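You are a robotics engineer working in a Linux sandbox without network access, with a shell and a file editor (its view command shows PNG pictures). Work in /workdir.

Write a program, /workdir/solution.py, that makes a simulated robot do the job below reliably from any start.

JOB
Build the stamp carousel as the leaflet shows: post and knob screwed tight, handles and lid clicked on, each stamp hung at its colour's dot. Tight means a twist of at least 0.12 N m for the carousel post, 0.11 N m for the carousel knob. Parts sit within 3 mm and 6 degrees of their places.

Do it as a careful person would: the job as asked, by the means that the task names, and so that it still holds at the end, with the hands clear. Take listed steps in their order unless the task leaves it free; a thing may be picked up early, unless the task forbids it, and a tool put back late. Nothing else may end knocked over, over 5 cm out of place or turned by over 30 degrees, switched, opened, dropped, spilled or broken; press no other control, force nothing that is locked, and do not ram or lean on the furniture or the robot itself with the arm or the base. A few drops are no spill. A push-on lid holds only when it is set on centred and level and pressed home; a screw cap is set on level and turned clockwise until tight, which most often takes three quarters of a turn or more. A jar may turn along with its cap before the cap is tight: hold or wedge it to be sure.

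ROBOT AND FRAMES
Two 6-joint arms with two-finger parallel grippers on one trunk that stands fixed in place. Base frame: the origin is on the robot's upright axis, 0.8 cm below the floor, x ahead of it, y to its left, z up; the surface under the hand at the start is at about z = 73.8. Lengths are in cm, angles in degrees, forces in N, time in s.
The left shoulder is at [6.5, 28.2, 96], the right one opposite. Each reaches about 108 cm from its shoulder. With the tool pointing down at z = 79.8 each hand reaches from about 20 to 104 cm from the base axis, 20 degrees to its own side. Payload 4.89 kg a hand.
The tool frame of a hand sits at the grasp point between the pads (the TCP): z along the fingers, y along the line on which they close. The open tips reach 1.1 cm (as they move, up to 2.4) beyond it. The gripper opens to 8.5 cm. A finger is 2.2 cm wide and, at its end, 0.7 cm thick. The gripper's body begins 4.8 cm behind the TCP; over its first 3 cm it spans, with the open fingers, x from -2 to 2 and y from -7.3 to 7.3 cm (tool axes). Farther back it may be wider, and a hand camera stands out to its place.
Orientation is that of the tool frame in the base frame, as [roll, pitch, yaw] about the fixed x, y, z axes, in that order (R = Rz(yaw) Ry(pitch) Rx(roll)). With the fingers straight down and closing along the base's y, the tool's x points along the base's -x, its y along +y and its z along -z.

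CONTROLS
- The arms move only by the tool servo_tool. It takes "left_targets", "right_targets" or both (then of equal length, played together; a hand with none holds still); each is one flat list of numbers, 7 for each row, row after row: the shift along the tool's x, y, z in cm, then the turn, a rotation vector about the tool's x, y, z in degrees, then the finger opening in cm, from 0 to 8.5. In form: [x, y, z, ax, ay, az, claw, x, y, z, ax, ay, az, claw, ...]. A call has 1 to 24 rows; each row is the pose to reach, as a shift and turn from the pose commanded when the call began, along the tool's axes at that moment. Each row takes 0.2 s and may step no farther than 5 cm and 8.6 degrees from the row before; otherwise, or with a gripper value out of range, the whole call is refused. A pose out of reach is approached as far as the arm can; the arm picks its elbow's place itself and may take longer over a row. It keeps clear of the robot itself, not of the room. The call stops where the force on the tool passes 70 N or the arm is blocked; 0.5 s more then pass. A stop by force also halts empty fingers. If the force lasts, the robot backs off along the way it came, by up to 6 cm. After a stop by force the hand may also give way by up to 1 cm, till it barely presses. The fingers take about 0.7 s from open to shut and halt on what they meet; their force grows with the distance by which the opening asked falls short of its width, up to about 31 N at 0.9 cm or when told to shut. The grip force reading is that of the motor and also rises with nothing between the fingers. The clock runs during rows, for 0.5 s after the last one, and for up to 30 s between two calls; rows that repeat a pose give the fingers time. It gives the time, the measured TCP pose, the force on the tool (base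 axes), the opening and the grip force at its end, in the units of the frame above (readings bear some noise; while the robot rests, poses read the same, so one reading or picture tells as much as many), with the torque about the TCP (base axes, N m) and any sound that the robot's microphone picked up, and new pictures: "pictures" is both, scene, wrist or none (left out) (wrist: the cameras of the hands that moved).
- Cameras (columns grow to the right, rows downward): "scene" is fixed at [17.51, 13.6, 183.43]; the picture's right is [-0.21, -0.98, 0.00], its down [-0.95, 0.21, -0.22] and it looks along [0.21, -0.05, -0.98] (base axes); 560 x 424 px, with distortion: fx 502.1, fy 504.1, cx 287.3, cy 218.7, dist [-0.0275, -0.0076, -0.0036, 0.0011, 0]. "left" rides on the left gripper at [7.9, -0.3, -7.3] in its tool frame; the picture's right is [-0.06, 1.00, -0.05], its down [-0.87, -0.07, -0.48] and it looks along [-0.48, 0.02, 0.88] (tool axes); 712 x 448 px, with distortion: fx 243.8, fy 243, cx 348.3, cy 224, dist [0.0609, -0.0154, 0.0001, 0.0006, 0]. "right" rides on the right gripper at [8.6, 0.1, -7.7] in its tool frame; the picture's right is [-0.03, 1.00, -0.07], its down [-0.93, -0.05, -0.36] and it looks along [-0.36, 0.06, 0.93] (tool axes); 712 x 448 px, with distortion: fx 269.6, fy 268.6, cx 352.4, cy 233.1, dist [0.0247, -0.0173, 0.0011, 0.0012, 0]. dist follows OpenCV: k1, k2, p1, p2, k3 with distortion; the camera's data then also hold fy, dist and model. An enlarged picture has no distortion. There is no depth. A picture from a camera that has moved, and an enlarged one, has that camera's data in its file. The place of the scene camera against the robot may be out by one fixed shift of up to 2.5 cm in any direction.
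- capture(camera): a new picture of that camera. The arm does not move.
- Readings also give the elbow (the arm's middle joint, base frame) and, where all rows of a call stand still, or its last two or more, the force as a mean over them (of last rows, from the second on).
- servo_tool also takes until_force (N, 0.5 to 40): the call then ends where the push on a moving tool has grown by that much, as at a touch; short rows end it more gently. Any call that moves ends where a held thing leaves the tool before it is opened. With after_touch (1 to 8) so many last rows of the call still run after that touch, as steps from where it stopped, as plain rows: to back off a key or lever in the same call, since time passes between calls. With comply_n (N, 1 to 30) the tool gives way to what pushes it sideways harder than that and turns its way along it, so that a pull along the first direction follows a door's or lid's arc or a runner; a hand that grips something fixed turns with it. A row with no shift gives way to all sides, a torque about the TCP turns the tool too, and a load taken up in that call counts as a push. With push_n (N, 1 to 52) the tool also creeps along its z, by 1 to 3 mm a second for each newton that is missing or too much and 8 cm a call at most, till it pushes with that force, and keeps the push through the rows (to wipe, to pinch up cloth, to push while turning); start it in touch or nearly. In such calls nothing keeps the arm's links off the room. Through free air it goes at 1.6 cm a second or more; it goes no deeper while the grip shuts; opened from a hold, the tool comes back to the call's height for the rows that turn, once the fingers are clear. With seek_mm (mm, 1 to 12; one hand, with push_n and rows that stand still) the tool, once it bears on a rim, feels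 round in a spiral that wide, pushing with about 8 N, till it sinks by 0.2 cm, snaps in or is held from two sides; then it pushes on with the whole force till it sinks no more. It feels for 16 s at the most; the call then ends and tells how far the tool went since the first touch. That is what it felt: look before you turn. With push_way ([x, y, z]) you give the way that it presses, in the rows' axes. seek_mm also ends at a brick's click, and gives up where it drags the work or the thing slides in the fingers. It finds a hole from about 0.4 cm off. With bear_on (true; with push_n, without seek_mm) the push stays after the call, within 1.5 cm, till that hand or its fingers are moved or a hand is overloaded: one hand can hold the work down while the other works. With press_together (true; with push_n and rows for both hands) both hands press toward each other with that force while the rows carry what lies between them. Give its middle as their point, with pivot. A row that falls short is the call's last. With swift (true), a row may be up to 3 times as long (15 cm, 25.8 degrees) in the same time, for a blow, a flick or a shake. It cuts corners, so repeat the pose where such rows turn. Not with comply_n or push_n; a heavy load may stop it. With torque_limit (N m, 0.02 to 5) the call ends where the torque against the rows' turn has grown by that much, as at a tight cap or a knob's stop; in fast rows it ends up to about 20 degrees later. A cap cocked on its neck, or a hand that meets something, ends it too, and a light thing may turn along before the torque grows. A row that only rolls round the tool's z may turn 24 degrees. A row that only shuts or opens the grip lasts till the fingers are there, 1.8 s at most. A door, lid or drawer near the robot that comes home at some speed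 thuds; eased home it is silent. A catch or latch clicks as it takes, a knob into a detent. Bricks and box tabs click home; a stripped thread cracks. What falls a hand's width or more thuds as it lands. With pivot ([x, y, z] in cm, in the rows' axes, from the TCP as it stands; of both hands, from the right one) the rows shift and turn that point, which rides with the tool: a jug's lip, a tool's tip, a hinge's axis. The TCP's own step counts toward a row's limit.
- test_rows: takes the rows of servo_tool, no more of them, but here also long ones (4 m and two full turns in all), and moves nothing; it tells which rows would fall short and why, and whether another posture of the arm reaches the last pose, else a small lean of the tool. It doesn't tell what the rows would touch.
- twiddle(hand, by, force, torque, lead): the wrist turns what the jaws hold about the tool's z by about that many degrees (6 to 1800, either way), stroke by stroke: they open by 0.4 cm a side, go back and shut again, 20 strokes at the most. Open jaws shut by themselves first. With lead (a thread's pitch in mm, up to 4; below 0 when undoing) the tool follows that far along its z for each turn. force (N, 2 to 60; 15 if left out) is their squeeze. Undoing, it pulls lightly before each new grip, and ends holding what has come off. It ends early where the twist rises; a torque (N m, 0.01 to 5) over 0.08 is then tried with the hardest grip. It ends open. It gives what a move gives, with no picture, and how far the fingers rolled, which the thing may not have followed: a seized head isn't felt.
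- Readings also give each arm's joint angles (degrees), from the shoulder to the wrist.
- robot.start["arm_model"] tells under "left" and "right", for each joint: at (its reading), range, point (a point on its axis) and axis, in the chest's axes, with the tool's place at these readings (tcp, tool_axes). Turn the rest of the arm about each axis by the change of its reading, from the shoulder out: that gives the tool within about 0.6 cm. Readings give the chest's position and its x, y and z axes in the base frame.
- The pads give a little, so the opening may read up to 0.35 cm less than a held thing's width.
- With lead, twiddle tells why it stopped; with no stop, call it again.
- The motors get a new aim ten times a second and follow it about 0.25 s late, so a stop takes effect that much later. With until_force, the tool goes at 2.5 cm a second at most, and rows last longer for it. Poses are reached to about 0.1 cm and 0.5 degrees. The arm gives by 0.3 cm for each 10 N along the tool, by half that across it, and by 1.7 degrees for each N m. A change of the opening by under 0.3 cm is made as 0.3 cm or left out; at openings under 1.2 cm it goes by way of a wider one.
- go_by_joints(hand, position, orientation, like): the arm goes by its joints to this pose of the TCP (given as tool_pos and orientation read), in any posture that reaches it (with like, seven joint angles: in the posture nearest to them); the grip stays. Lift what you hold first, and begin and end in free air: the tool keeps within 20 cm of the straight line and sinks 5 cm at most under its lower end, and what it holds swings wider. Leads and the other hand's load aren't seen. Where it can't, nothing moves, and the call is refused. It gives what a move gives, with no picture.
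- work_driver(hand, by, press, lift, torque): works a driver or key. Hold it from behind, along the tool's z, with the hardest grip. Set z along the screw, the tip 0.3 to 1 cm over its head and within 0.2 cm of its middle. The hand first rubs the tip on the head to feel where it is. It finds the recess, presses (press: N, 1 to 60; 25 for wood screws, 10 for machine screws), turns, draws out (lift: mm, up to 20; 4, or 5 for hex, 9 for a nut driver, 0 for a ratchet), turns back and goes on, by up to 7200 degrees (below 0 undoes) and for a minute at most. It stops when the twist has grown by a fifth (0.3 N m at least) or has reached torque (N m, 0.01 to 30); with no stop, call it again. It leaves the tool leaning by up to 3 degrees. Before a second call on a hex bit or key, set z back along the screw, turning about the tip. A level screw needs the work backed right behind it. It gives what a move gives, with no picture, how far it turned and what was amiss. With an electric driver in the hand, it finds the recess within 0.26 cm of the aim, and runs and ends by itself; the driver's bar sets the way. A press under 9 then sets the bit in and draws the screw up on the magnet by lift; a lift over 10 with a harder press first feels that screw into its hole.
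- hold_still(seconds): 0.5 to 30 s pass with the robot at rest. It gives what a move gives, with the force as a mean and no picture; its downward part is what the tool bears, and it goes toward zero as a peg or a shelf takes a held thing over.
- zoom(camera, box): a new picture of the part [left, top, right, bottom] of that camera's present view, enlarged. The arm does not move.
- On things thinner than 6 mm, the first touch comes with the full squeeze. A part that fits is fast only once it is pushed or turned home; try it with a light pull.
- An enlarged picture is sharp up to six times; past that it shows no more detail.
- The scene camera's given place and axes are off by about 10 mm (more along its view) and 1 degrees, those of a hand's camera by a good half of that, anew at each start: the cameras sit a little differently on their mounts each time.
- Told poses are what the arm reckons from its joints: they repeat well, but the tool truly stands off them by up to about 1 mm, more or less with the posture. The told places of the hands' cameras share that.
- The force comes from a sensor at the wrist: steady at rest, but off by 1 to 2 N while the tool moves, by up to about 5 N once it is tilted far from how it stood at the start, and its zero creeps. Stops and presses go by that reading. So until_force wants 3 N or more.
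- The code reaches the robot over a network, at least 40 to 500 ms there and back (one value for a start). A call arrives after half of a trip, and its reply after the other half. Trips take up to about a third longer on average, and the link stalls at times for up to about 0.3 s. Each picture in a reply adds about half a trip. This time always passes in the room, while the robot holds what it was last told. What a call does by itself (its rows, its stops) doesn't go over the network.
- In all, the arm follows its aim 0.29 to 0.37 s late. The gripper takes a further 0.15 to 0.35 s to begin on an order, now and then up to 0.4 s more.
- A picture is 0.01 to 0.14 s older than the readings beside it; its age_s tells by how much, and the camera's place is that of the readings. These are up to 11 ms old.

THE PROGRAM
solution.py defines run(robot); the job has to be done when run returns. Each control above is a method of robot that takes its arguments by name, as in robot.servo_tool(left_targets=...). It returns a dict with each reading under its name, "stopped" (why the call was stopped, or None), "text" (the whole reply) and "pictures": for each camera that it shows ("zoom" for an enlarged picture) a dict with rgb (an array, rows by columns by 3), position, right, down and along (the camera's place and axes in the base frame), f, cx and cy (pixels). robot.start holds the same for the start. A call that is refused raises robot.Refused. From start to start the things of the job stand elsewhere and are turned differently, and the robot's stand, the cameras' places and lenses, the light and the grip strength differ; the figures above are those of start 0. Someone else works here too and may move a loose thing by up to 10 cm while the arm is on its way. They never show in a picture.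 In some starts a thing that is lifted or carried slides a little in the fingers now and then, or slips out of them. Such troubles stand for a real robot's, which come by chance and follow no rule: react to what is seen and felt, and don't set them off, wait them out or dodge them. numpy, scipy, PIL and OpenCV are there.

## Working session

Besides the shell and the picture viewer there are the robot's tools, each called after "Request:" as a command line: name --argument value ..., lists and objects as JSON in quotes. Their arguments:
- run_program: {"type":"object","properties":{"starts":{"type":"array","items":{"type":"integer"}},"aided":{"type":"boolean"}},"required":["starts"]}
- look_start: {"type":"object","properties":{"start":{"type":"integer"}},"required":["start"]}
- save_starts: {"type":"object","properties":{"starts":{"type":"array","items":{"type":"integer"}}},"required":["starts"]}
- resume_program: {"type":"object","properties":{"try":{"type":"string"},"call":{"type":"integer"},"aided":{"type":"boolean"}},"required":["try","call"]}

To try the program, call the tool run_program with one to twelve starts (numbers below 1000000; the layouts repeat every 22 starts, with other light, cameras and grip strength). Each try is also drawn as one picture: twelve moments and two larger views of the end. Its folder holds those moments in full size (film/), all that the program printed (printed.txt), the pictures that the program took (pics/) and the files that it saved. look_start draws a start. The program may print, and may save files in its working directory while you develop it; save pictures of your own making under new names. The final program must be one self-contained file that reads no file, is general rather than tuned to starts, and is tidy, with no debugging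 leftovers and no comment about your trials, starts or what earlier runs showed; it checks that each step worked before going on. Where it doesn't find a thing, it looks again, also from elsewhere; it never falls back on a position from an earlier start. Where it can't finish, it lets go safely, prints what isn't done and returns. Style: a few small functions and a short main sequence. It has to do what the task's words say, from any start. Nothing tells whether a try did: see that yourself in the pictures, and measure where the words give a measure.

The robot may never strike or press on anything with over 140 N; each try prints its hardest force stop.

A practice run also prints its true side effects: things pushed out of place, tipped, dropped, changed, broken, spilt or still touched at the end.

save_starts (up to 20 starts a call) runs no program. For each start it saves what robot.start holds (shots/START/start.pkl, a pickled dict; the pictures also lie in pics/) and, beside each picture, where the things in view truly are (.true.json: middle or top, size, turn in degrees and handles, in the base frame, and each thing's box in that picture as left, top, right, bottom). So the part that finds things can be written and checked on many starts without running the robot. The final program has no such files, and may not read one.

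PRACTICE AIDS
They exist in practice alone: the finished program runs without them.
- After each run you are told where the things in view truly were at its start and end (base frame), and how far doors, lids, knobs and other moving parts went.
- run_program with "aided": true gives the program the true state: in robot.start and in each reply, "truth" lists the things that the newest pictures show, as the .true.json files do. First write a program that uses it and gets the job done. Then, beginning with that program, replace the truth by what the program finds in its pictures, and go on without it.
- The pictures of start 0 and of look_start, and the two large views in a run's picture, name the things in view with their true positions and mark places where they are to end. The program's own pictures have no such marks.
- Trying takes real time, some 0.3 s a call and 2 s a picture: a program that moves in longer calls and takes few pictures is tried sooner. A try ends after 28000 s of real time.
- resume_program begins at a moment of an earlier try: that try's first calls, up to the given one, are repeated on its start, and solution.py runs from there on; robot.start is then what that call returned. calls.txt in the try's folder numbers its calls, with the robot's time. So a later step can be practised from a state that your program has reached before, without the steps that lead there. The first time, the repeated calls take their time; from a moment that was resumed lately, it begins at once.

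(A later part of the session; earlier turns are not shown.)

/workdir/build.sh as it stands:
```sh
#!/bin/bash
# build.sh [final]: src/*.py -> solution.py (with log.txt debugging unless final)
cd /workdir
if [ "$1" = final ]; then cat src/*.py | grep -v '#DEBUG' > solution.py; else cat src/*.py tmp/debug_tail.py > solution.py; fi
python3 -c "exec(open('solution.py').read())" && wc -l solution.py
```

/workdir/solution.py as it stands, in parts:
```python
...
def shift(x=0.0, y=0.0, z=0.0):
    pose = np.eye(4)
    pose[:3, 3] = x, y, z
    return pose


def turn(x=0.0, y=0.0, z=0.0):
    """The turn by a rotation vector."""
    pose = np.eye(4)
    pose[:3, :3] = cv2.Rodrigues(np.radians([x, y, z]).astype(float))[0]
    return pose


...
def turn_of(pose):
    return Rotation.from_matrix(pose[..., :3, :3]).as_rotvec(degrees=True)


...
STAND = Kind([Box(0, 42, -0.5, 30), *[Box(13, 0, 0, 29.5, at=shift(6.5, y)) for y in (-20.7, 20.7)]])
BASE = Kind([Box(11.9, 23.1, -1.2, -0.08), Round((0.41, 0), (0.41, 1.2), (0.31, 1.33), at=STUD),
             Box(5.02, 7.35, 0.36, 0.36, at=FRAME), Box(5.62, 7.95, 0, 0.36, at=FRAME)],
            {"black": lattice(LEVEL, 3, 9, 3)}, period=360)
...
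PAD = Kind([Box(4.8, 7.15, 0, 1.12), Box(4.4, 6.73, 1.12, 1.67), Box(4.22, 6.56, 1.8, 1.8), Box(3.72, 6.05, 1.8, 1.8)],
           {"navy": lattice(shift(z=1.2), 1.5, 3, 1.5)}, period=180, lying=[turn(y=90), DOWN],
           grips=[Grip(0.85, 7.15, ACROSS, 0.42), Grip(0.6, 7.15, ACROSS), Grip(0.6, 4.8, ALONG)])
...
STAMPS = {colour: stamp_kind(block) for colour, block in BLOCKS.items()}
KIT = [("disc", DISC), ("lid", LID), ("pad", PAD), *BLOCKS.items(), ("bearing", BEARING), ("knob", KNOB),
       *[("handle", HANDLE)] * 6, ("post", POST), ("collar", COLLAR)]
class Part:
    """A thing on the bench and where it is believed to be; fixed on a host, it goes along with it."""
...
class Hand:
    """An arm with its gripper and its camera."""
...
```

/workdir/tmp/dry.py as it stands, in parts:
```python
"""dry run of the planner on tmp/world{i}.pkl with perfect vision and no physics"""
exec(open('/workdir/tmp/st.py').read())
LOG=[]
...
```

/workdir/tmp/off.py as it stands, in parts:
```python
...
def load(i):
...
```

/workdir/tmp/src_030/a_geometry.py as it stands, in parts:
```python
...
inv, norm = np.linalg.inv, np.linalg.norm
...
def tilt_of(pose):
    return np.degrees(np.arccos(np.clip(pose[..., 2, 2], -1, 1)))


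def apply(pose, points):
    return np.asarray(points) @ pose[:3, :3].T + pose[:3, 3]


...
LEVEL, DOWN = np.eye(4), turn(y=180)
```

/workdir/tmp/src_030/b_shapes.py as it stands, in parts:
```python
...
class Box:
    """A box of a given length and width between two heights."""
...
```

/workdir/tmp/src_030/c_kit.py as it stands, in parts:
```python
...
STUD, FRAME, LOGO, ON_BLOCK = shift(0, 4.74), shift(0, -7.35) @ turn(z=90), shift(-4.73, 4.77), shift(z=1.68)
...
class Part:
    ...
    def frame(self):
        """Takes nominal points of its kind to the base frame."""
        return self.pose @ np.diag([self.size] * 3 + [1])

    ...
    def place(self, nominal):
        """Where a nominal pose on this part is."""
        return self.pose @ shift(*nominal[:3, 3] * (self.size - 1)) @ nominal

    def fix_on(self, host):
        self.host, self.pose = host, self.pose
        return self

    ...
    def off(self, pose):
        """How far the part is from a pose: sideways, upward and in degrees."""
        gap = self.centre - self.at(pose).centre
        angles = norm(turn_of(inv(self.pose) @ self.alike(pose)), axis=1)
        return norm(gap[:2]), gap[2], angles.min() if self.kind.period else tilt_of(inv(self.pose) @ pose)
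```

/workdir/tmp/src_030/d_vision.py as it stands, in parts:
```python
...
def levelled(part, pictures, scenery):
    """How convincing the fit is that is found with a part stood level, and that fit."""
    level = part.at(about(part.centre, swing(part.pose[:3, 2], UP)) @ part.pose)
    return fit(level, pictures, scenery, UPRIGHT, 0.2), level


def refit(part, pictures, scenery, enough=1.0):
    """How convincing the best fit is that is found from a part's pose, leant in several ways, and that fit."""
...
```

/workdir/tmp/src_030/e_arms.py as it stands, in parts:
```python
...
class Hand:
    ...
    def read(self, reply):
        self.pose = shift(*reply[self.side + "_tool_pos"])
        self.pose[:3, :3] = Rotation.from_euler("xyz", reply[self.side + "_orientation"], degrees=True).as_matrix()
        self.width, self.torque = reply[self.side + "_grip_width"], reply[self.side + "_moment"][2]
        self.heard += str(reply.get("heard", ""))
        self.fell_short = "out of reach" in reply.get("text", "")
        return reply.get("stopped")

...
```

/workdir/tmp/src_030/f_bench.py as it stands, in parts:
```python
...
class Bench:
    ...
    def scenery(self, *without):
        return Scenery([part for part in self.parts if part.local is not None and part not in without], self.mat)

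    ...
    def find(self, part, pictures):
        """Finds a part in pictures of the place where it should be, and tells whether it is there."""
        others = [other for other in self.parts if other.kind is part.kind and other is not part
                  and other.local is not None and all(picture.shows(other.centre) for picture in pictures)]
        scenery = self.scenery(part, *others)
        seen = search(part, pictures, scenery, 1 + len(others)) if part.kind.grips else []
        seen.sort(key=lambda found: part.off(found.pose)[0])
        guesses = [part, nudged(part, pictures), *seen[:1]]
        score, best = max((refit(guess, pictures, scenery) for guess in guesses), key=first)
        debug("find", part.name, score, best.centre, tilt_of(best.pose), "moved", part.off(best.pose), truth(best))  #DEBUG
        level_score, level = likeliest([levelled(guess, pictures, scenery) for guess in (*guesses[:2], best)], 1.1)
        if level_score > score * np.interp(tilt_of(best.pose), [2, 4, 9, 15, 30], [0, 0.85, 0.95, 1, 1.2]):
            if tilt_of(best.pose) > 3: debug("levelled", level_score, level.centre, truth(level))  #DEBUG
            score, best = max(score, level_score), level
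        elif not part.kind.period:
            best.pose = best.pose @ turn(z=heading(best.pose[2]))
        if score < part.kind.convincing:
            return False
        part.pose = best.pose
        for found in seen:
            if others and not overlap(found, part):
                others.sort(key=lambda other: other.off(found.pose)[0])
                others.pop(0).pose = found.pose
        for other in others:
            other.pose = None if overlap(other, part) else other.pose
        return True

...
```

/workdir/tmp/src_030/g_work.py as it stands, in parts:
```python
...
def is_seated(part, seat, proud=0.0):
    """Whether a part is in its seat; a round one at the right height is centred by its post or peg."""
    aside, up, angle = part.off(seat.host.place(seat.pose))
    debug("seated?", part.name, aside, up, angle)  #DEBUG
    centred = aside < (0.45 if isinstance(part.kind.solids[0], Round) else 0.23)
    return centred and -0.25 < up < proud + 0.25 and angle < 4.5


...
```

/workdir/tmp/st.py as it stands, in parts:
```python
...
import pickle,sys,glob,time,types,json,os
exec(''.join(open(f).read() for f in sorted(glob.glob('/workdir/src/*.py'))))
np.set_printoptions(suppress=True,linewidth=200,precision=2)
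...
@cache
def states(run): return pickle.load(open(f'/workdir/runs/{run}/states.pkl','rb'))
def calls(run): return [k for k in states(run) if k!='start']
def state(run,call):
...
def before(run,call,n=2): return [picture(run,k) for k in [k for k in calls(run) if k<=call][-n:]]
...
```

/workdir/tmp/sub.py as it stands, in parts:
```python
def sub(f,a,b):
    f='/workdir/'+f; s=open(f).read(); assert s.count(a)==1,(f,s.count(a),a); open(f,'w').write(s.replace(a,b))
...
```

```bash
cd /workdir && cat src/a_geometry.py src/b_shapes.py src/c_kit.py src/e_arms.py
```

```text
"""Builds the stamp carousel: post, bearing, disc, collar, knob, six stamps, ink pad and lid.

The parts are found by fitting their shapes to the pictures of the hand cameras. Every move is planned
against what has been seen, and every step is checked and, if need be, tried again.
"""
import itertools
from collections import namedtuple
from contextlib import suppress
from functools import cache, cached_property, partial

import cv2
import numpy as np
from scipy.optimize import least_squares
from scipy.spatial import cKDTree
from scipy.spatial.transform import Rotation

inv, norm = np.linalg.inv, np.linalg.norm
UP = np.array([0.0, 0.0, 1.0])


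class Trouble(Exception):
    """A step did not work out."""


class NoWay(Trouble):
    """A hand cannot get to a pose."""


class Lost(Trouble):
    """A part was looked for everywhere in vain."""


# Besides the above, a picture that shows next to nothing can leave a computation without data.
MISHAPS = Trouble, ValueError, LookupError, cv2.error


# ---------------------------------------------------------------- poses (4 x 4; cm and degrees)

def shift(x=0.0, y=0.0, z=0.0):
    pose = np.eye(4)
    pose[:3, 3] = x, y, z
    return pose


def turn(x=0.0, y=0.0, z=0.0):
    """The turn by a rotation vector."""
    pose = np.eye(4)
    pose[:3, :3] = cv2.Rodrigues(np.radians([x, y, z]).astype(float))[0]
    return pose


def about(point, rotation):
    return shift(*point) @ rotation @ shift(*-point)


def turn_of(pose):
    return Rotation.from_matrix(pose[..., :3, :3]).as_rotvec(degrees=True)


def tilt_of(pose):
    return np.degrees(np.arccos(np.clip(pose[..., 2, 2], -1, 1)))


def apply(pose, points):
    return np.asarray(points) @ pose[:3, :3].T + pose[:3, 3]


def unit(vectors):
    return vectors / np.maximum(norm(vectors, axis=-1, keepdims=True), 1e-9)


def swing(start, end):
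    """The shortest turn that takes one direction to another."""
    axis = np.cross(start, end)
    return turn(*unit(axis) * np.degrees(np.arctan2(norm(axis), np.dot(start, end))))


def heading(vector):
    return np.degrees(np.arctan2(vector[..., 1], vector[..., 0]))


def lattice(pose, half_x, half_y, step):
    """A grid of points in the xy plane of a pose."""
    x, y = (np.arange(-round(half / step), round(half / step) + 1) * step for half in (half_x, half_y))
    return apply(pose, np.stack(np.meshgrid(x, y, [0.0], indexing="ij"), -1)[:, :, 0])


def circle(radius, height, count=8):
    angle = np.linspace(0, 2 * np.pi, count, endpoint=False)
    return np.column_stack([radius * np.cos(angle), radius * np.sin(angle), np.full(count, height)])


LEVEL, DOWN = np.eye(4), turn(y=180)


# ---------------------------------------------------------------- shapes

class Round:
    """A turned body about an upright axis: (radius, height) pairs from the bottom up."""

    def __init__(self, *profile, at=LEVEL, bore=-1.0):
        self.profile, self.at, self.bore = profile, at, bore

    def holds(self, points):
        x, y, z = np.moveaxis(apply(inv(self.at), points), -1, 0)
        radii, heights = zip(*self.profile)
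        return (np.hypot(x, y) < np.interp(z, heights, radii, 0, 0) - 0.01) & (np.hypot(x, y) > self.bore + 0.01)

    def edges(self, eye):
        """Points on the rims and on the flanks as seen from the eye, each with its edge's direction."""
        eye = apply(inv(self.at), eye)
        rims = [circle(radius, height, int(10 + 14 * radius)) for radius, height in self.profile]
        lines = [np.hstack([rim, unit(np.cross(UP, rim))]) for rim in rims]
        for (r0, z0), (r1, z1) in itertools.pairwise(self.profile):
            cos = (r0 + (r1 - r0) * (eye[2] - z0) / max(z1 - z0, 1e-6)) / max(norm(eye[:2]), 1e-6)
            if abs(cos) < 1:
                for angle in np.arctan2(eye[1], eye[0]) + np.arccos(cos) * np.array([-1, 1]):
                    way = np.array([np.cos(angle), np.sin(angle), 0])
                    lines.append(segment(r0 * way + z0 * UP, r1 * way + z1 * UP))
        return placed(self.at, np.vstack(lines))

    def skin(self):
        """Points all over the surface."""
        outline = itertools.pairwise([*self.profile, (0, self.profile[-1][1])])
        rings = np.vstack([np.linspace(a, b, int(norm(np.subtract(a, b)) / 0.3) + 2) for a, b in outline])
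        return apply(self.at, np.vstack([circle(r, z, 4 * int(1 + 5.5 * r)) for r, z in rings]))


class Box:
    """A box of a given length and width between two heights."""

    def __init__(self, length, width, bottom, top, at=LEVEL):
        self.half = np.array([length, width, top - bottom]) / 2
        self.at = at @ shift(z=(bottom + top) / 2)
        corners = np.unique(np.array(list(itertools.product((-1, 1), repeat=3))) * self.half + 0.0, axis=0)
        self.lines = [segment(a, b) for a, b in itertools.combinations(corners, 2) if np.sum(a != b) == 1]

    def holds(self, points):
        return np.all(np.abs(apply(inv(self.at), points)) < self.half - 0.01, -1)

    def edges(self, eye):
        return placed(self.at, np.vstack(self.lines))

    def skin(self):
        grid = np.stack(np.meshgrid(*[np.linspace(-half, half, int(half / 0.15 + 1.99)) for half in self.half]), -1)
        return apply(self.at, grid[np.any(np.abs(grid) == self.half, -1)])


def segment(start, end):
    count = int(1 + 4.1 * norm(end - start) ** 0.8)
    points = start + np.outer((np.arange(count) + 0.5) / count, end - start)
    return np.hstack([points, np.tile(unit(end - start), (count, 1))])


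def placed(pose, edges):
    return np.hstack([apply(pose, edges[:, :3]), edges[:, 3:] @ pose[:3, :3].T])


# ---------------------------------------------------------------- the kit

Grip = namedtuple("Grip", "height width axes sill", defaults=[-np.inf])
Grip.__doc__ = "The pads meet this high on the part's axis, close along y of any of the axes and stay above the sill."

ALL_ROUND = [turn(z=angle) for angle in range(0, 360, 15)]
ACROSS, ALONG, ENDWISE = [LEVEL, turn(z=180)], [turn(z=90), turn(z=-90)], [turn(x=90), turn(x=-90)]

# Logarithms of red / green, blue / green and green, less those of the mat.
COLOURS = dict(red=(1.07, -0.11, -0.65), orange=(0.66, -0.85, -0.15), yellow=(0.25, -1.3, 0.33),
               green=(-0.68, -0.56, 0.07), blue=(-0.42, 0.55, -0.25), purple=(0.45, 0.63, -0.5),
               brass=(0.33, -1.17, -0.17), wood=(0.35, -0.44, -0.14), cream=(0.09, -0.06, 0.52),
               grey=(0.05, 0.01, 0.04), steel=(0.03, 0.0, -0.3), black=(0.07, 0.0, -0.73),
               navy=(-0.04, 0.45, -0.9), denim=(-0.2, 0.51, -0.5))
DOTS = {colour: turn(z=60 * k) for k, colour in enumerate(("red", "orange", "yellow", "green", "blue", "purple"))}


class Kind:
    """A sort of part at its nominal size: its shape and colours, how it can lie and how it can be held.

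    paint and marks give points that show each colour; marks are on the top only.
    period is the turn about its axis after which it looks the same, 0 for a round part.
    convincing is the agreement with the pictures from which it counts as found.
    """

    def __init__(self, solids, paint=(), marks=(), period=0, lying=(), grips=(), convincing=0.22):
        self.solids, self.period, self.rests, self.grips = solids, period, [LEVEL, *lying], grips
        self.paint, self.marks, self.convincing = dict(paint), dict(marks), convincing
        self.skin = np.vstack([solid.skin() for solid in solids])
        self.centre = (self.skin.min(0) + self.skin.max(0)) / 2
        self.radius = norm(self.skin - self.centre, axis=1).max()
        self.tree, self.sketches = cKDTree(self.skin), {}

    def edges(self, eye):
        """The edges that the part itself does not hide from the eye."""
        edges = np.vstack([solid.edges(eye) for solid in self.solids])
        rays = edges[:, None, :3] + unit(eye - edges[:, None, :3]) * np.geomspace(0.06, 8, 28)[:, None]
        return edges[~np.any([solid.holds(rays).any(1) for solid in self.solids], 0)]

    def sketch(self, eye):
        """Some of the edges as seen from about that direction."""
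        way = tuple(np.round(7 * unit(eye - self.centre)))
        if way not in self.sketches:
            edges = self.edges(self.centre + 40 * unit(np.array(way)))
            self.sketches[way] = edges[::1 + len(edges) // 90]
        return self.sketches[way]

    def colours(self, pose):
        return self.paint | self.marks if pose[2, 2] > 0.7 else self.paint


def ring_kind(radius, height, colour):
    return Kind([Round((radius, 0), (radius, height), bore=0.55), Round((0.5, height - 0.05)), Round((0.5, 0.05))],
                {colour: circle(radius / 2 + 0.25, 0.7)}, lying=[turn(y=90)],
                grips=[Grip(0.55, 2 * radius, ALL_ROUND), Grip(height / 2, height, ENDWISE)], convincing=0.36)


def block_kind(colour):
    return Kind([Box(3.86, 2.0, 0.25, 1.68), Box(3.6, 1.75, 0, 0), Round((0.32, 1.68), (0.32, 2.16), (0.23, 2.34))],
                {colour: lattice(shift(z=1.25), 1.2, 0.4, 0.6)}, period=180,
                lying=[turn(x=90), turn(y=90), turn(x=140)], grips=[Grip(1.1, 2.0, ACROSS), Grip(1.1, 3.86, ALONG)])


def stamp_kind(block):
    """A block with its handle on."""
    return Kind([*block.solids[:2], Round(*HANDLE.solids[0].profile, at=ON_BLOCK)],
                block.paint | {"wood": apply(ON_BLOCK, HANDLE.paint["wood"])}, period=180,
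                lying=[turn(x=88), turn(y=104)],
                grips=[Grip(5.85, 2.21, ALL_ROUND, 5.0), Grip(1.0, 3.86, ALONG), Grip(1.0, 2.0, ACROSS)])


STUD, FRAME, LOGO, ON_BLOCK = shift(0, 4.74), shift(0, -7.35) @ turn(z=90), shift(-4.73, 4.77), shift(z=1.68)
ON_BEARING, IN_SLOT = STUD @ shift(z=7.27) @ turn(z=-90), shift(5.36, 0, -4.38) @ turn(z=90)
TABLE, BASE_HEIGHT, MAT_HEIGHT = 73.8, 1.35, 0.55
UNDER_BASE = shift(-5.67, 0, -BASE_HEIGHT)

MAT = Kind([Box(31.7, 80.2, 0, 0), *[Round((0.3, 0), (0.3, 0.55), at=shift(*peg)) for peg in
                                     [(11.2, 17.4), *itertools.product((5.7, 11.65), (-18.6, -25.1, -31.6))]]],
           {"grey": circle(12, 0)})
SHEET = Kind([Box(0, *rectangle) for rectangle in
              ((40.3, 0, 28.7), (38.5, 0.7, 25.9), (38.5, 9.1, 17.5), (23.1, 9.1, 25.9), (7.7, 9.1, 25.9))])
STAND = Kind([Box(0, 42, -0.5, 30), *[Box(13, 0, 0, 29.5, at=shift(6.5, y)) for y in (-20.7, 20.7)]])
BASE = Kind([Box(11.9, 23.1, -1.2, -0.08), Round((0.41, 0), (0.41, 1.2), (0.31, 1.33), at=STUD),
             Box(5.02, 7.35, 0.36, 0.36, at=FRAME), Box(5.62, 7.95, 0, 0.36, at=FRAME)],
            {"black": lattice(LEVEL, 3, 9, 3)}, period=360)
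POST = Kind([Round((1.02, 0), (1.02, 6.35), (0.46, 6.35), (0.46, 10), (0.29, 10), (0.29, 11.1))],
            {"steel": np.outer(range(1, 10), UP)}, lying=[turn(y=90)],
            grips=[Grip(5.7, 2.04, ALL_ROUND), Grip(4.0, 2.04, ACROSS)])
BEARING, COLLAR = ring_kind(1.486, 0.92, "brass"), ring_kind(1.118, 0.89, "grey")
DISC = Kind([Round((6.43, 0), (6.43, 0.45)), Round((7, 0), (7, 0.62), bore=6.43), Round((6.43, 0.62)),
             Round((1.49, 0.47), (1.49, 1.83)), Round((0.487, 1.83)),
             *[Round((0.68, 0.47), at=way @ shift(3.07)) for way in DOTS.values()],
             *[Box(1.68, 1.16, 0.47, 0.47, at=way @ shift(5.66)) for way in DOTS.values()]],
            {"cream": circle(4.3, 0.4, 12)},
            {colour: apply(way @ shift(3.07), circle(0.3, 0.47, 3)) for colour, way in DOTS.items()},
            period=360, grips=[Grip(1.4, 2.98, ALL_ROUND, 0.5)])
KNOB = Kind([Round((0.9, 0), (0.9, 1.2), (1.365, 1.43), (1.365, 2.46))], {"brass": circle(0.9, 1.9)},
            lying=[turn(y=82), DOWN], grips=[Grip(1.95, 2.75, ALL_ROUND)], convincing=0.33)
HANDLE = Kind([Round((0.79, 0), (0.79, 0.84), (0.48, 1.31), (0.48, 3.17), (1.04, 3.17), (1.115, 3.53),
                     (1.115, 4.72), (0.555, 5.31))],
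              {"wood": np.vstack([circle(0.4, 0.4, 4), np.outer([1.3, 2, 2.7, 4.9], UP), circle(0.75, 4)])},
              lying=[turn(y=84.5)],
              grips=[Grip(4.07, 2.21, ALL_ROUND), Grip(2.65, 5.31, ENDWISE), Grip(0.45, 1.58, ACROSS)])
PAD = Kind([Box(4.8, 7.15, 0, 1.12), Box(4.4, 6.73, 1.12, 1.67), Box(4.22, 6.56, 1.8, 1.8), Box(3.72, 6.05, 1.8, 1.8)],
           {"navy": lattice(shift(z=1.2), 1.5, 3, 1.5)}, period=180, lying=[turn(y=90), DOWN],
           grips=[Grip(0.85, 7.15, ACROSS, 0.42), Grip(0.6, 7.15, ACROSS), Grip(0.6, 4.8, ALONG)])
LID = Kind([Box(4.98, 7.33, 0, 0.95), Box(3.09, 4.57, 0.95, 0.95), Round((0.81, 0.95))],
           {"cream": np.sign(circle(1, 1).round(3)) * [2, 3, 0.8]}, {"denim": circle(1, 0.95) * [1.2, 1.7, 1]},
           period=180, lying=[turn(y=75), DOWN], grips=[Grip(0.55, 7.33, ACROSS), Grip(0.55, 4.98, ALONG)],
           convincing=0.4)
BLOCKS = {colour: block_kind(colour) for colour in DOTS}
STAMPS = {colour: stamp_kind(block) for colour, block in BLOCKS.items()}
KIT = [("disc", DISC), ("lid", LID), ("pad", PAD), *BLOCKS.items(), ("bearing", BEARING), ("knob", KNOB),
       *[("handle", HANDLE)] * 6, ("post", POST), ("collar", COLLAR)]


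class Part:
    """A thing on the bench and where it is believed to be; fixed on a host, it goes along with it."""

    def __init__(self, name, kind, size=1.0, pose=None):
        self.name, self.kind, self.size, self.host, self.local = name, kind, size, None, pose

    @property
    def pose(self):
        return self.host.pose @ self.local if self.host else self.local

    @pose.setter
    def pose(self, pose):
        self.local = inv(self.host.pose) @ pose if self.host else pose

    @property
    def frame(self):
        """Takes nominal points of its kind to the base frame."""
        return self.pose @ np.diag([self.size] * 3 + [1])

    @property
    def centre(self):
        return apply(self.frame, self.kind.centre)

    @property
    def skin(self):
        return apply(self.frame, self.kind.skin)

    def at(self, pose):
        """A copy in another place."""
        return Part(self.name, self.kind, self.size, pose)

    def place(self, nominal):
        """Where a nominal pose on this part is."""
        return self.pose @ shift(*nominal[:3, 3] * (self.size - 1)) @ nominal

    def fix_on(self, host):
        self.host, self.pose = host, self.pose
        return self

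    def alike(self, pose):
        """The poses in which the part looks the same as in this one."""
        return [pose @ turn(z=angle) for angle in range(0, 360, self.kind.period or 15)]

    def off(self, pose):
        """How far the part is from a pose: sideways, upward and in degrees."""
        gap = self.centre - self.at(pose).centre
        angles = norm(turn_of(inv(self.pose) @ self.alike(pose)), axis=1)
        return norm(gap[:2]), gap[2], angles.min() if self.kind.period else tilt_of(inv(self.pose) @ pose)


# ---------------------------------------------------------------- the arms

UPPER_ARM, FOREARM, WRIST, WRIST_ASIDE, TOOL, REACH, OPEN = 42.5, 39.2, 10.0, 13.35, 24.2, 81.0, 8.5


def fingertip(width):
    """How far the fingers reach beyond the TCP at an opening."""
    return np.sqrt(5.68 ** 2 - (width / 2 - 0.55) ** 2) - 3.25


def finger_balls(width):
    """The two fingers and their links as balls (x, y, z, radius) in the tool frame."""
    side, tip = width / 2, fingertip(width)
    balls = [(x, side + y, tip - 0.3, 0.3) for x in (-0.85, -0.28, 0.28, 0.85) for y in (0.3, 0.6)]
    balls += [(x, side + y, tip - back, 0.35) for x in (-0.8, 0, 0.8) for y in (0.35, 1.0)
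              for back in np.arange(0.8, 4, 0.5)]
    for x in (-1, 1):
        balls += [*np.linspace((0.5 * x, side + 2.1, tip - 5, 1), (0.5 * x, 5.5 + 0.1 * width, tip - 9, 1), 4),
                  *np.linspace((1.1 * x, side + 1.0, tip - 4.8, 0.9), (1.1 * x, 1.3, -7.7, 0.9), 4)]
    return np.vstack([balls, np.multiply(balls, [1, -1, 1, 1])])


class Hand:
    """An arm with its gripper and its camera."""

    def __init__(self, robot, side):
        self.robot, self.side, self.sign = robot, side, 1 if side == "left" else -1
        self.claw, self.load, self.trail, self.tried, self.heard = OPEN, None, [], [], ""
        self.read(robot.start)
        self.shoulder = np.add(robot.start["chest position"], robot.start["arm_model"][side]["point"][0])
        self.parking = shift(34, 45 * self.sign, 112) @ DOWN
        self.lens = robot.start["pictures"][side]
        self.mount = self.told_mount = inv(self.pose) @ camera_pose(self.lens)
        self.mat_hue = None
        # The camera sees best halfway between the fingers and the upper edge of its picture.
        self.gaze = np.tan((0.64 - np.arcsin(self.mount[0, 2]) - np.arctan(self.lens["cy"] / self.lens["f"])) / 2)

    def read(self, reply):
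        self.pose = shift(*reply[self.side + "_tool_pos"])
        self.pose[:3, :3] = Rotation.from_euler("xyz", reply[self.side + "_orientation"], degrees=True).as_matrix()
        self.width, self.torque = reply[self.side + "_grip_width"], reply[self.side + "_moment"][2]
        self.heard += str(reply.get("heard", ""))
        self.fell_short = "out of reach" in reply.get("text", "")
        return reply.get("stopped")

    def call(self, control, **arguments):
        """Uses one of the robot's controls, and tells why it stopped if it did."""
        try:
            return self.read(getattr(self.robot, control)(**arguments))
        except self.robot.Refused as refusal:
            raise Trouble(f"{control} was refused: {refusal}") from None

    def servo(self, poses, **options):
        steps = inv(self.pose) @ poses
        rows = np.column_stack([steps[:, :3, 3], turn_of(steps), [self.claw] * len(steps)])
        stopped = self.call("servo_tool", **{self.side + "_targets": rows.round(4).ravel().tolist()}, **options)
        if self.load and self.width < self.load.width - 0.6:
            raise Trouble(f"the {self.load.part.name} slipped from the fingers")
        return stopped

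    def grip(self, claw):
        self.claw = min(claw, OPEN)
        self.servo([self.pose] * 3)

    def glide(self, poses):
        """Moves through free air along poses that lie close together."""
        poses = [*poses, poses[-1], poses[-1]]
        for k in range(0, len(poses), 24):
            if stopped := self.servo(poses[k:k + 24]):
                raise Trouble(stopped)
            if norm((self.pose - poses[k:k + 24][-1])[:3, 3]) > 2:
                raise Trouble(f"the {self.side} arm fell short")

    def feel(self, goal, force=4.0):
        """Moves slowly and straight to a pose, and tells whether it touched something on the way."""
        self.trail.append(self.pose)
        return bool(self.servo([*between(self.pose, goal, 0.15, 22), goal], until_force=force))

    def approach(self, goal):
        """Moves slowly and exactly to a pose where nothing should be in the way."""
        for _ in range(3):
            if self.feel(goal, 5.0):
                raise Trouble(f"the {self.side} hand met something")
            debug("approach", (inv(goal) @ self.pose)[:3, 3], turn_of(inv(goal) @ self.pose))  #DEBUG
            if norm((self.pose - goal)[:2] @ [0, 0, 3, 1]) < 0.04:
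                break
        if norm((self.pose - goal)[:3, 3]) > 0.3:
            raise Trouble(f"the {self.side} arm fell short")

    def push(self, force, **options):
        """Presses straight down."""
        return self.servo([self.pose] * 6, push_n=force, push_way=(-self.pose[2, :3]).round(3).tolist(), **options)

    def back_out(self):
        """Goes back to free air by the way it came."""
        while self.trail:
            pose = self.trail.pop()
            if norm((pose - self.pose)[:3, 3]) > 0.3:
                self.glide(between(self.pose, pose, 0.8))

    def posture(self, poses):
        """For each pose: the arm's pan, the wrist's distance out, the TCP's height, the tool's pitch, lean and roll."""
        poses = np.reshape(poses, (-1, 4, 4))
        wrist = poses[:, :3, 3] - TOOL * poses[:, :3, 2] - self.shoulder
        radius = np.maximum(norm(wrist[:, :2], axis=1), WRIST_ASIDE)
        pan = heading(wrist) + self.sign * np.degrees(np.arcsin(WRIST_ASIDE / radius))
        attitude = Rotation.from_rotvec(np.outer(-pan, UP), True) * Rotation.from_matrix((poses @ DOWN)[:, :3, :3])
        angles = attitude.as_euler("YXZ", degrees=True)
        out = np.sqrt(radius ** 2 - WRIST_ASIDE ** 2) - WRIST * np.cos(np.radians(angles[:, 0]))
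        return np.column_stack([pan, out, poses[:, 2, 3], angles])

    def wrist_rise(self, height, pitch, lean):
        """How far the end of the forearm is above the shoulder."""
        pitch, lean = np.radians([pitch, lean])
        return height + TOOL * np.cos(pitch) * np.cos(lean) + WRIST * np.sin(pitch) - self.shoulder[2]

    def pose_at(self, posture):
        pan, out, height, pitch, lean, roll = posture
        out = np.clip(out, 14, np.sqrt(REACH ** 2 - self.wrist_rise(height, pitch, lean) ** 2))
        pose = (shift(*self.shoulder) @ turn(z=pan) @ shift(out, -self.sign * WRIST_ASIDE) @ turn(y=pitch)
                @ shift(WRIST) @ turn(x=lean) @ turn(z=roll) @ DOWN @ shift(z=TOOL))
        return shift(z=height - pose[2, 3]) @ pose

    def strain(self, poses):
        """How awkward each pose is for the arm; infinite where it is out of reach."""
        pan, out, height, pitch, lean, roll = self.posture(poses).T
        reach = np.hypot(out, self.wrist_rise(height, pitch, lean))
        across = np.abs(pan - 9 * self.sign)
        possible = (out > 18) & np.all(np.abs([reach, across, pitch, lean, roll]).T < [REACH, 60, 68, 58, 165], 1)
        awkward = (pitch / 45) ** 2 + (lean / 40) ** 2 + (roll / 200) ** 2
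        awkward += ((reach - 50) / 32) ** 8 + (across / 60) ** 8
        return np.where(possible, awkward, np.inf)

    def gripper_balls(self, width):
        """The fingers, the body, the box on its back and the camera on its strut."""
        body = [(0, y, -6.8, 2) for y in (-2, 0, 2)] + [(0, 0, z, 4.2) for z in (-11, -14, -17)] + [(0, 0, -TOOL, 6)]
        box = [(-4.6, y, z, 1.5) for y in (-0.8, 0.8) for z in (-8.8, -11.3)]
        return np.vstack([finger_balls(width), body, box, (5, 0, -11.3, 1.3), (*apply(self.mount, -1.7 * UP), 2.8)])

    def balls(self, poses, tool_balls):
        """The room that the tool, the wrist and the forearm take up at each pose, as balls in the base frame."""
        balls = []
        for pose, (pan, out, height, pitch, lean, _) in zip(poses, self.posture(poses)):
            rise = self.wrist_rise(height, pitch, lean)
            reach = np.clip(np.hypot(out, rise), 10, REACH)
            bend = np.arccos((reach ** 2 + FOREARM ** 2 - UPPER_ARM ** 2) / (2 * reach * FOREARM))
            slope = np.arctan2(rise, out) - bend
            arm = [(out, -self.sign * aside, rise) for aside in (WRIST_ASIDE, WRIST_ASIDE / 2)]
            arm += [(out - back * np.cos(slope), 0, rise - back * np.sin(slope)) for back in range(0, 36, 6)]
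            centres = np.vstack([apply(pose, tool_balls[:, :3]), apply(shift(*self.shoulder) @ turn(z=pan), arm)])
            balls.append(np.column_stack([centres, [*tool_balls[:, 3], *[6] * len(arm)]]))
        return np.array(balls)

    def route(self, goal, height, bow=0.0):
        """Poses on a way to the goal that keeps above a height and bows in toward the shoulder."""
        way = np.linspace(*self.posture([self.pose, goal]), 121)
        way[:, 1] -= bow * np.sin(np.linspace(0, np.pi, len(way)))
        way[:, 2] = np.maximum(way[:, 2], height)
        poses = np.array([self.pose_at(posture) for posture in way])
        rows = np.cumsum([0, *stride(poses[:-1], poses[1:], 2.4)])
        poses = poses[np.searchsorted(rows, np.linspace(0, rows[-1], int(rows[-1]) + 2))]
        return [*between(self.pose, poses[0], 2.4), *poses, poses[-1], *between(poses[-1], goal, 2.4)]

    def viewpoint(self, point, eye, yaw=0.0, aside=0.0):
        """The tool pose from which the camera, at the eye, sees a point past the fingers."""
        upright = turn(z=yaw) @ DOWN
        attitude = swing(apply(upright, [-self.gaze, aside, 1]), point - eye) @ upright
        return shift(*eye) @ attitude @ shift(*-self.mount[:3, 3])

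    def photo(self, point, size):
        """An enlarged picture of so many centimetres about a point."""
        x, y, z = apply(inv(self.pose @ self.mount), point)
        scale, full = self.lens["f"] / max(z, 1), np.array(self.lens["rgb"].shape[1::-1]) / 2
        half = full * np.clip(size * scale / 2 / full[1], 1 / 6, 1)
        middle = np.clip([self.lens["cx"] + scale * x, self.lens["cy"] + scale * y], half, 2 * full - half)
        reply = self.robot.zoom(camera=self.side, box=np.round([*middle - half, *middle + half]).astype(int).tolist())
        picture = Picture(reply["pictures"]["zoom"], self, max(z, 5))
        self.pose = picture.tool
        return picture


def stride(start, end, step):
    """How many rows it takes from one pose to another, at so many centimetres a row."""
    move = inv(start) @ end
    return np.maximum(norm(move[..., :3, 3], axis=-1) / step, norm(turn_of(move), axis=-1) / 5.5)


def between(start, end, step, most=1000):
    """Poses on the straight way from one pose to another."""
    move, count = inv(start) @ end, min(int(stride(start, end, step)) + 1, most)
    return [start @ shift(*move[:3, 3] * k / count) @ turn(*turn_of(move) * k / count) for k in range(1, count + 1)]
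```

```bash
cd /workdir && for r in runs/02[78]_start* runs/031_start*; do [ -f $r/log.txt ] && echo ${r#runs/} $(grep -B3 "DONE ink pad" $r/log.txt | grep -E "find pad|seated" | cut -d' ' -f3- | sed 's/\[[^]]*\] //; s/moved \[[^]]*\]//' | tr '\n' '|') $(grep "touch pad" $r/log.txt | tail -1 | cut -d']' -f2) '||' $(grep -A8 "DONE ink pad" $r/log.txt | grep "find pad" | head -1 | cut -d' ' -f5,9); done | cut -c1-170
```

```text
027_start10 find pad 0.63 2.14 ERR[-0.02 -0.03 -0.04] t0|seated? pad 0.13 -0.02 0.38| [0.03 0.07 0.46 || 0.61 2.87
027_start11 find pad 0.58 1.85 ERR[-0.13 0.02 -0.12] t0|seated? pad 0.05 -0.03 0.55| [0.11 -0.02 0.69 || 0.56 1.80
027_start13 find pad 0.49 2.53 ERR[0.10 -0.09 -0.14] t0|seated? pad 0.18 0.03 0.05| [0.09 -0.13 0.37 || 0.47 0.50
027_start14 ||
027_start15 find pad 0.68 1.50 ERR[-0.06 0.04 -0.06] t0|seated? pad 0.09 -0.00 0.32| [0.03 0.02 0.58 || 0.59 1.05
027_start16 find pad 0.53 10.20 ERR[-0.06 0.01 -0.04] t0|seated? pad 0.02 0.01 1.04| [0.65 0.20 0.92 || 0.63 0.88
027_start2 find pad 0.54 2.12 ERR[0.03 -0.14 -0.00] t0|seated? pad 0.03 -0.01 0.07| [0.17 -0.05 0.29 || 0.62 2.07
027_start23 find pad 0.61 0.98 ERR[0.08 0.03 -0.11] t0|seated? pad 0.01 0.03 0.16| [0.15 0.05 0.28 || 0.62 1.02
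027_start6 find pad 0.61 0.26 ERR[0.01 -0.04 0.00] t0|seated? pad 0.04 0.06 0.02| [0.11 0.07 0.67 || 0.62 0.31
027_start8 find pad 0.64 0.51 ERR[0.03 0.00 -0.05] t0|seated? pad 0.07 -0.01 0.06| [0.10 0.04 0.48 || 0.67 0.83
028_start17 ||
028_start18 find pad 0.63 0.48 ERR[0.11 0.18 -0.04] t0|seated? pad 0.08 0.04 0.45| [0.07 -0.08 0.58 || 0.68 0.86
028_start19 find pad 0.69 0.84 ERR[-0.03 0.04 0.05] t0|seated? pad 0.14 0.01 0.78| [0.30 -0.03 2.11 || 0.55 1.94
028_start20 find pad 0.69 0.95 ERR[0.06 0.04 0.00] t0|seated? pad 0.04 -0.05 0.86| [0.09 -0.02 1.60 || 0.55 1.64
028_start36 ||
028_start44 find pad 0.67 0.12 ERR[0.00 -0.04 -0.03] t0|seated? pad 0.10 -0.01 0.03| [0.04 0.01 0.22 ||
028_start47 find pad 0.63 1.50 ERR[0.07 0.15 0.05] t0|seated? pad 0.09 0.16 0.46| [0.02 0.11 0.34 || 0.57 0.89
028_start48 find pad 0.57 1.51 ERR[-0.16 -0.06 -0.21] t0|seated? pad 0.21 -0.02 0.15| [0.14 -0.05 0.34 || 0.50 1.67
028_start49 find pad 0.69 0.83 ERR[-0.02 0.05 -0.07] t0|seated? pad 0.15 -0.04 0.25| [0.08 -0.04 0.60 || 0.63 0.82
028_start51 find pad 0.62 1.07 ERR[-0.05 -0.07 -0.11] t0|seated? pad 0.04 0.03 0.84| [0.17 0.13 1.00 || 0.72 1.17
028_start53 find pad 0.60 0.67 ERR[0.06 -0.04 -0.14] t0|seated? pad 0.19 -0.09 0.05| [0.18 -0.08 1.48 || 0.55 0.55
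028_start56 find pad 0.60 0.66 ERR[-0.02 0.00 -0.08] t0|seated? pad 0.07 0.05 0.54| [0.02 -0.02 0.66 || 0.64 1.14
031_start61 find pad 0.76 0.09 ERR[-0.00 -0.01 0.08] t0|seated? pad 0.11 0.08 0.33| [0.03 0.08 0.52 || 0.57 0.90
031_start62 find pad 0.60 0.08 ERR[0.09 0.02 0.03] t0|seated? pad 0.09 0.19 0.94| [0.19 0.19 1.25 || 0.52 0.96
031_start64 find pad 0.66 0.41 ERR[0.12 -0.03 0.01] t0|seated? pad 0.02 0.05 0.40| [0.03 0.09 0.22 || 0.64 0.42
031_start66 find pad 0.76 0.20 ERR[-0.04 -0.03 0.00] t0|seated? pad 0.07 0.05 0.31| [0.12 0.07 0.15 ||
031_start67 find pad 0.64 0.02 ERR[0.03 0.02 -0.01] t0|seated? pad 0.08 0.10 0.88| [0.05 0.11 0.87 || 0.68 0.20
031_start68 find pad 0.60 0.21 ERR[0.05 0.04 0.11] t0|seated? pad 0.04 0.06 0.41| [0.04 0.06 0.31 || 0.61 0.71
031_start70 find pad 0.65 0.31 ERR[0.01 0.00 0.06] t0|seated? pad 0.03 0.04 0.14| [0.02 0.04 0.31 || 0.65 0.43
031_start74 find pad 0.72 0.11 ERR[0.04 0.09 -0.08] t0|seated? pad 0.05 0.01 0.16| [0.05 0.01 0.09 || 0.69 0.26
031_start76 find pad 0.56 4.24 ERR[0.00 -0.04 0.04] t5|seated? pad 0.09 0.23 4.28|seated? pad 0.09 0.23 4.28| [0.11 -0.05 0.31 || 0.65 4.36
031_start77 find pad 0.71 0.57 ERR[0.01 0.03 -0.00] t0|seated? pad 0.04 0.04 0.21| [0.02 0.08 0.49 || 0.73 0.54
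031_start80 find pad 0.68 0.34 ERR[0.08 0.01 -0.04] t0|seated? pad 0.08 0.01 0.13| [0.03 0.07 0.01 || 0.62 0.29
031_start82 find pad 0.62 0.42 ERR[-0.00 -0.05 -0.04] t0|seated? pad 0.11 -0.03 0.62| [0.13 0.00 0.85 || 0.67 0.29
```

```bash
cd /workdir && rm -rf tmp/src_031 && cp -r src tmp/src_031 && PYTHONPATH=tmp python3 - <<'E'
from sub import *
sub('src/b_shapes.py','''    """A box of a given length and width between two heights."""

    def __init__(self, length, width, bottom, top, at=LEVEL):
        self.half = np.array([length, width, top - bottom]) / 2
''','''    """A box of a given length and width between two heights; given a wall's thickness, a frame."""

    def __init__(self, length, width, bottom, top, at=LEVEL, wall=np.inf):
        self.half, self.wall = np.array([length, width, top - bottom]) / 2, wall
''')
sub('src/b_shapes.py','''        return np.all(np.abs(apply(inv(self.at), points)) < self.half - 0.01, -1)
''','''        depths = self.half - np.abs(apply(inv(self.at), points))
        return (depths.min(-1) > 0.01) & (depths[..., :2].min(-1) < self.wall)
''')
sub('src/c_kit.py','Box(5.62, 7.95, 0, 0.36, at=FRAME)]','Box(5.62, 7.95, 0, 0.36, at=FRAME, wall=0.3)]')
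E
cat > tmp/q.py <<'E'
exec(open('tmp/st.py').read())
run='031_start76'
for c in (902,908,912,919,943,948,958):
    b=state(run,c); pics=before(run,c); pad=b['pad'].fix_on(None)
    ok=b.find(pad,pics); sc=b.scenery(pad)
    s,g=refit(pad,pics,sc); l,_=levelled(g,pics,sc)
    print('   ',c,ok,pad.centre,'tilt %.1f'%tilt_of(pad.pose),'free %.2f %.1f level %.2f'%(s,tilt_of(g.pose),l), np.array(g.off(b.base.place(FRAME))))
for c in (923,):
    b=state(run,c); b.find(b.base,before(run,c))
E
python3 tmp/q.py
```

```text
find pad 0.54 [80.26 -3.74 74.82] 2.29 moved (np.float64(0.2060784127522038), np.float64(-1.2650706833028664), np.float64(2.295466106046283)) 
    902 True [80.23 -3.76 74.83] tilt 0.0 free 0.54 2.3 level 0.44 [0.15 0.09 2.61]
find pad 0.61 [80.16 -3.89 75.05] 2.96 moved (np.float64(0.8015071112708222), np.float64(-1.4017734141210667), np.float64(3.0723302172832287)) 
    908 True [80.14 -3.86 75.02] tilt 0.0 free 0.61 3.0 level 0.54 [0.04 0.31 3.07]
find pad 0.63 [80.18 -3.88 75.02] 3.06 moved (np.float64(0.5793158169975925), np.float64(-1.1840617202664276), np.float64(3.1858909172463066)) 
levelled 0.55 [80.17 -3.86 74.94] 
    912 True [80.17 -3.86 74.94] tilt 0.0 free 0.63 3.1 level 0.55 [0.02 0.28 3.16]
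find pad 0.60 [80.15 -3.88 75.07] 3.14 moved (np.float64(0.3997169766601368), np.float64(-1.1780904634535005), np.float64(3.298590303371296)) 
levelled 0.44 [80.11 -3.91 75.  ] 
    919 True [80.11 -3.91 75.  ] tilt 0.0 free 0.60 3.1 level 0.44 [0.07 0.34 3.24]
find pad 0.68 [80.16 -3.75 75.08] 4.17 moved (np.float64(0.21760261078895843), np.float64(-0.31981400205609134), np.float64(4.081618150294313)) 
    943 True [80.16 -3.75 75.08] tilt 4.2 free 0.68 4.2 level 0.56 [0.12 0.27 4.22]
find pad 0.56 [80.2  -3.74 75.04] 4.24 moved (np.float64(0.04202777852564449), np.float64(0.043304425180267), np.float64(0.20114323957288363)) 
    948 True [80.2  -3.74 75.04] tilt 4.2 free 0.56 4.2 level 0.43 [0.09 0.23 4.28]
find pad 0.65 [80.2  -3.77 75.03] 4.37 moved (np.float64(0.026649475247359132), np.float64(0.008112999193812698), np.float64(0.1503670039681577)) 
    958 True [80.2  -3.77 75.03] tilt 4.4 free 0.65 4.4 level 0.51 [0.08 0.22 4.4 ]
find base 0.69 [80.15  3.46 73.97] 0.32 moved (np.float64(0.060826648959202305), np.float64(-0.06191337870536984), np.float64(0.3224120639233017)) 
```

```bash
cd /workdir && PYTHONPATH=tmp python3 - <<'E'
from sub import *
sub('src/f_bench.py','''        if level_score > score * np.interp(tilt_of(best.pose), [2, 4, 9, 15, 30], [0, 0.85, 0.95, 1, 1.2]):
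''','''        share = np.interp(tilt_of(best.pose), [2, 4, 9, 15, 30], [0, 0.85, 0.95, 1, 1.2])
        # A slight tilt is mostly an error of the fit, but the pad may truly rest on the wall of its frame.
        if level_score > score * max(share, 0.93 * (part.kind is PAD)):
''')
sub('src/g_work.py','''-0.25 < up < proud + 0.25 and angle < 4.5
''','''-0.25 < up < proud + 0.25 and angle < (2.4 if part.kind is PAD else 4.5)
''')
E
python3 tmp/q.py | grep True
cat > tmp/mkresume.py <<'E'
"""mkresume.py RUN CALL STEP: debug solution that restores the bench of RUN at CALL and goes on from STEP"""
import sys,pickle,base64,glob,numpy as np
run,call,step=sys.argv[1],int(sys.argv[2]),sys.argv[3]
A=pickle.load(open(f'runs/{run}/states.pkl','rb')); S=A[max(k for k in A if k!='start' and k<=call)]
def plain(x):
    if isinstance(x,(np.ndarray,np.generic)): return x.tolist()
    if isinstance(x,(list,tuple)): return [plain(y) for y in x]
    if isinstance(x,dict): return {k:plain(v) for k,v in x.items()}
    return x
mid=f'''
_R = {plain(S)!r}
def _restore(b):
    b.mat.size,b.mat.local=_R['mat'][0],np.array(_R['mat'][1])
    for h,v in zip(b.hands,_R['hands']): h.mount,h.told_mount,h.mat_hue=map(np.array,v[:3]); h.claw=v[5]
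    b.busy=getattr(b,_R['busy']); K=dict(KIT,base=BASE,leaflet=STAND)
    for name,stamp,size,pose,host,box in _R['parts']:
        if pose is not None: pose=np.array(pose); pose=shift(*pose[:3,3])@turn(*turn_of(pose))
        b.parts.append(Part(name,STAMPS[name] if stamp else K[name],size,pose))
    b.base=b['base']
    for p,q in zip(b.parts,_R['parts']):
        if q[4]: p.fix_on(b[q[4]])
STEPS = dict(restore=_restore, **dict(list(STEPS.items())[list(STEPS).index({step!r}):]))
_hand = Hand.__init__
def _h(self, robot, side):
    robot.start.setdefault('pictures', {{}})[side] = robot.capture(camera=side)['pictures'][side]
    robot.start.setdefault('arm_model', {plain(A['start']['arm_model'])!r}); robot.start.setdefault('chest position', {plain(A['start']['chest position'])!r})
    _hand(self, robot, side)
Hand.__init__ = _h
'''
open('solution.py','w').write(''.join(open(f).read() for f in sorted(glob.glob('src/*.py')))+mid+open('tmp/debug_tail.py').read())
E
python3 tmp/mkresume.py 031_start76 902 "ink pad" && python3 -c "exec(open('solution.py').read())"; sed -n '895,905p' runs/031_start76/calls.txt | cut -c1-110
```

```text
    902 True [80.26 -3.74 74.82] tilt 2.3 free 0.54 2.3 level 0.44 [0.15 0.09 2.61]
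    908 True [80.16 -3.89 75.05] tilt 3.0 free 0.61 3.0 level 0.54 [0.04 0.31 3.07]
    912 True [80.18 -3.88 75.02] tilt 3.1 free 0.63 3.1 level 0.55 [0.02 0.28 3.16]
    919 True [80.15 -3.88 75.07] tilt 3.1 free 0.60 3.1 level 0.44 [0.07 0.34 3.24]
    943 True [80.16 -3.75 75.08] tilt 4.2 free 0.68 4.2 level 0.56 [0.12 0.27 4.22]
    948 True [80.2  -3.74 75.04] tilt 4.2 free 0.56 4.2 level 0.43 [0.09 0.23 4.28]
    958 True [80.2  -3.77 75.03] tilt 4.4 free 0.65 4.4 level 0.51 [0.08 0.22 4.4 ]
895 2531.8 s servo_tool
896 2537.9 s servo_tool
897 2539.6 s hold_still
898 2545.2 s servo_tool
899 2546.6 s servo_tool
900 2546.7 s zoom
901 2550.2 s servo_tool
902 2550.3 s zoom
903 2559.4 s hold_still
904 2561.3 s servo_tool
905 2564.7 s servo_tool
```

Request:
resume_program --try "031_start76" --call 901 --aided true

```text
start 76: the program ran to its end; ended at 2812 s after 77 calls; force stops 0; side effects: none; picture: runs/032_start76/film.png
truly, at the start (base frame, cm): brass bearing middle [78.8, 31.8, 73.1], turned -110.0 degrees; slotted disc middle [80.5, 42.6, 73.6], turned 53.0 degrees; grey collar middle [73.0, 17.4, 73.1], turned -169.0 degrees; red stamp block middle [73.9, -39.1, 73.1], turned 167.0 degrees; orange stamp block middle [62.7, -7.0, 73.8], turned 100.0 degrees; yellow stamp block middle [70.5, -32.5, 73.8], turned 164.0 degrees; green stamp block middle [60.8, -37.1, 73.7], turned -143.0 degrees; blue stamp block middle [61.1, 3.4, 73.8], turned 8.0 degrees; purple stamp block middle [59.1, -30.0, 73.8], turned 170.0 degrees; small ink pad middle [68.4, 22.6, 73.5], turned 16.0 degrees; carousel post middle [84.7, 20.0, 78.2], turned -71.0 degrees; carousel knob middle [66.5, -1.0, 74.0], turned -79.0 degrees; stamp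 handle middle [86.0, -14.2, 73.7], turned -96.0 degrees; stamp handle middle [88.8, -28.5, 73.7], turned -72.0 degrees; stamp handle middle [105.5, -23.6, 73.1], turned -158.0 degrees; stamp handle middle [82.0, -18.6, 73.7], turned -47.0 degrees
truly, at the end (base frame, cm): slotted disc middle [80.2, 8.2, 82.1], turned -91.0 degrees; grey collar middle [80.1, 8.2, 83.5], turned -161.0 degrees; red stamp block middle [80.1, 2.9, 78.0], turned -1.0 degrees; orange stamp block middle [84.8, 5.4, 78.0], turned 61.0 degrees; yellow stamp block middle [84.9, 10.8, 78.0], turned 118.0 degrees; blue stamp block middle [75.6, 10.9, 78.0], turned 59.0 degrees; purple stamp block middle [75.6, 5.6, 78.0], turned 120.0 degrees; small ink pad middle [80.2, -3.8, 74.8], turned 90.0 degrees; carousel post middle [80.2, 8.2, 79.5], turned 49.0 degrees; carousel knob middle [80.2, 8.2, 85.4], turned 68.0 degrees; stamp handle middle [84.8, 5.4, 81.2], turned -172.0 degrees; stamp handle middle [75.6, 5.6, 81.2], turned 159.0 degrees; stamp handle middle [84.9, 10.8, 81.2], turned 122.0 degrees; stamp handle middle [75.6, 10.9, 81.2], turned -72.0 degrees; stamp handle middle [80.2, 13.6, 81.2], turned -170.0 degrees; stamp handle middle [80.1, 2.9, 81.2], turned -36.0 degrees
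The carousel is built.
```

```bash
cd /workdir && grep -v approach runs/032_start76/log.txt | grep -E "pad|lid|TROUBLE|!!" | cut -c1-150 | head -40; ./build.sh final; grep -nE "debug|truth|DEBUG|_tb|open\(" solution.py; awk 'length>120' solution.py | wc -l; python3 -m pyflakes solution.py 2>&1 | head
```

```text
4 2557s find pad 0.55 [80.20 -3.81 74.81] 5.71 moved [0.11 -1.25 5.55] ERR[0.00 0.09 -0.19] t3
4 2557s seated? pad 0.05 0.16 1.42
4 2557s seated? pad 0.05 0.16 1.42
4 2557s DONE ink pad
9 2575s find lid 0.81 [61.87 38.31 73.22] 0.91 moved [0.04 -0.16 0.36] 
9 2575s seated? lid 45.97 -2.46 52.36
9 2575s plan lid left 1.77 3 7.31 1.10 [[10, 44, 74, -0, 0, 26.0], [-23, 76, 77, 0, 0, 112.0]]
14 2591s find pad 0.57 [80.19 -3.90 74.99] 2.96 moved [0.05 -0.09 3.02] ERR[-0.01 0.00 -0.01] t3
17 2608s confirm lid 0.84 [-0.00 0.02 0.00] 0.01
19 2613s confirm lid 0.76 [0.02 -0.02 -0.00] 0.02
21 2615s in hand lid 0.81 [-0.08 0.00 0.13] -0.12 
26 2628s in hand lid 0.59 [-0.07 -0.00 0.12] -0.32 
26 2628s slide 0.01 [0.01 -0.00 -0.01] [0.01 -0.20 0.02]
27 2628s confirm pad 0.60 [-0.02 0.03 0.00] 0.06
29 2634s touch lid [0.03 -0.04 -0.57] [0.08 0.57 0.27]
31 2653s touch lid [0.02 0.14 -0.12] [0.14 0.12 1.75]
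37 2669s confirm lid 0.64 [0.02 0.08 0.00] 0.06
40 2678s !! snap None 22 []
45 2686s find lid 0.77 [80.19 -3.87 75.66] 0.09 moved [0.09 0.14 1.39] 
45 2686s seated? lid 0.06 -0.12 3.06
45 2686s DONE lid
1670 solution.py
0
python3.13: No module named pyflakes
```

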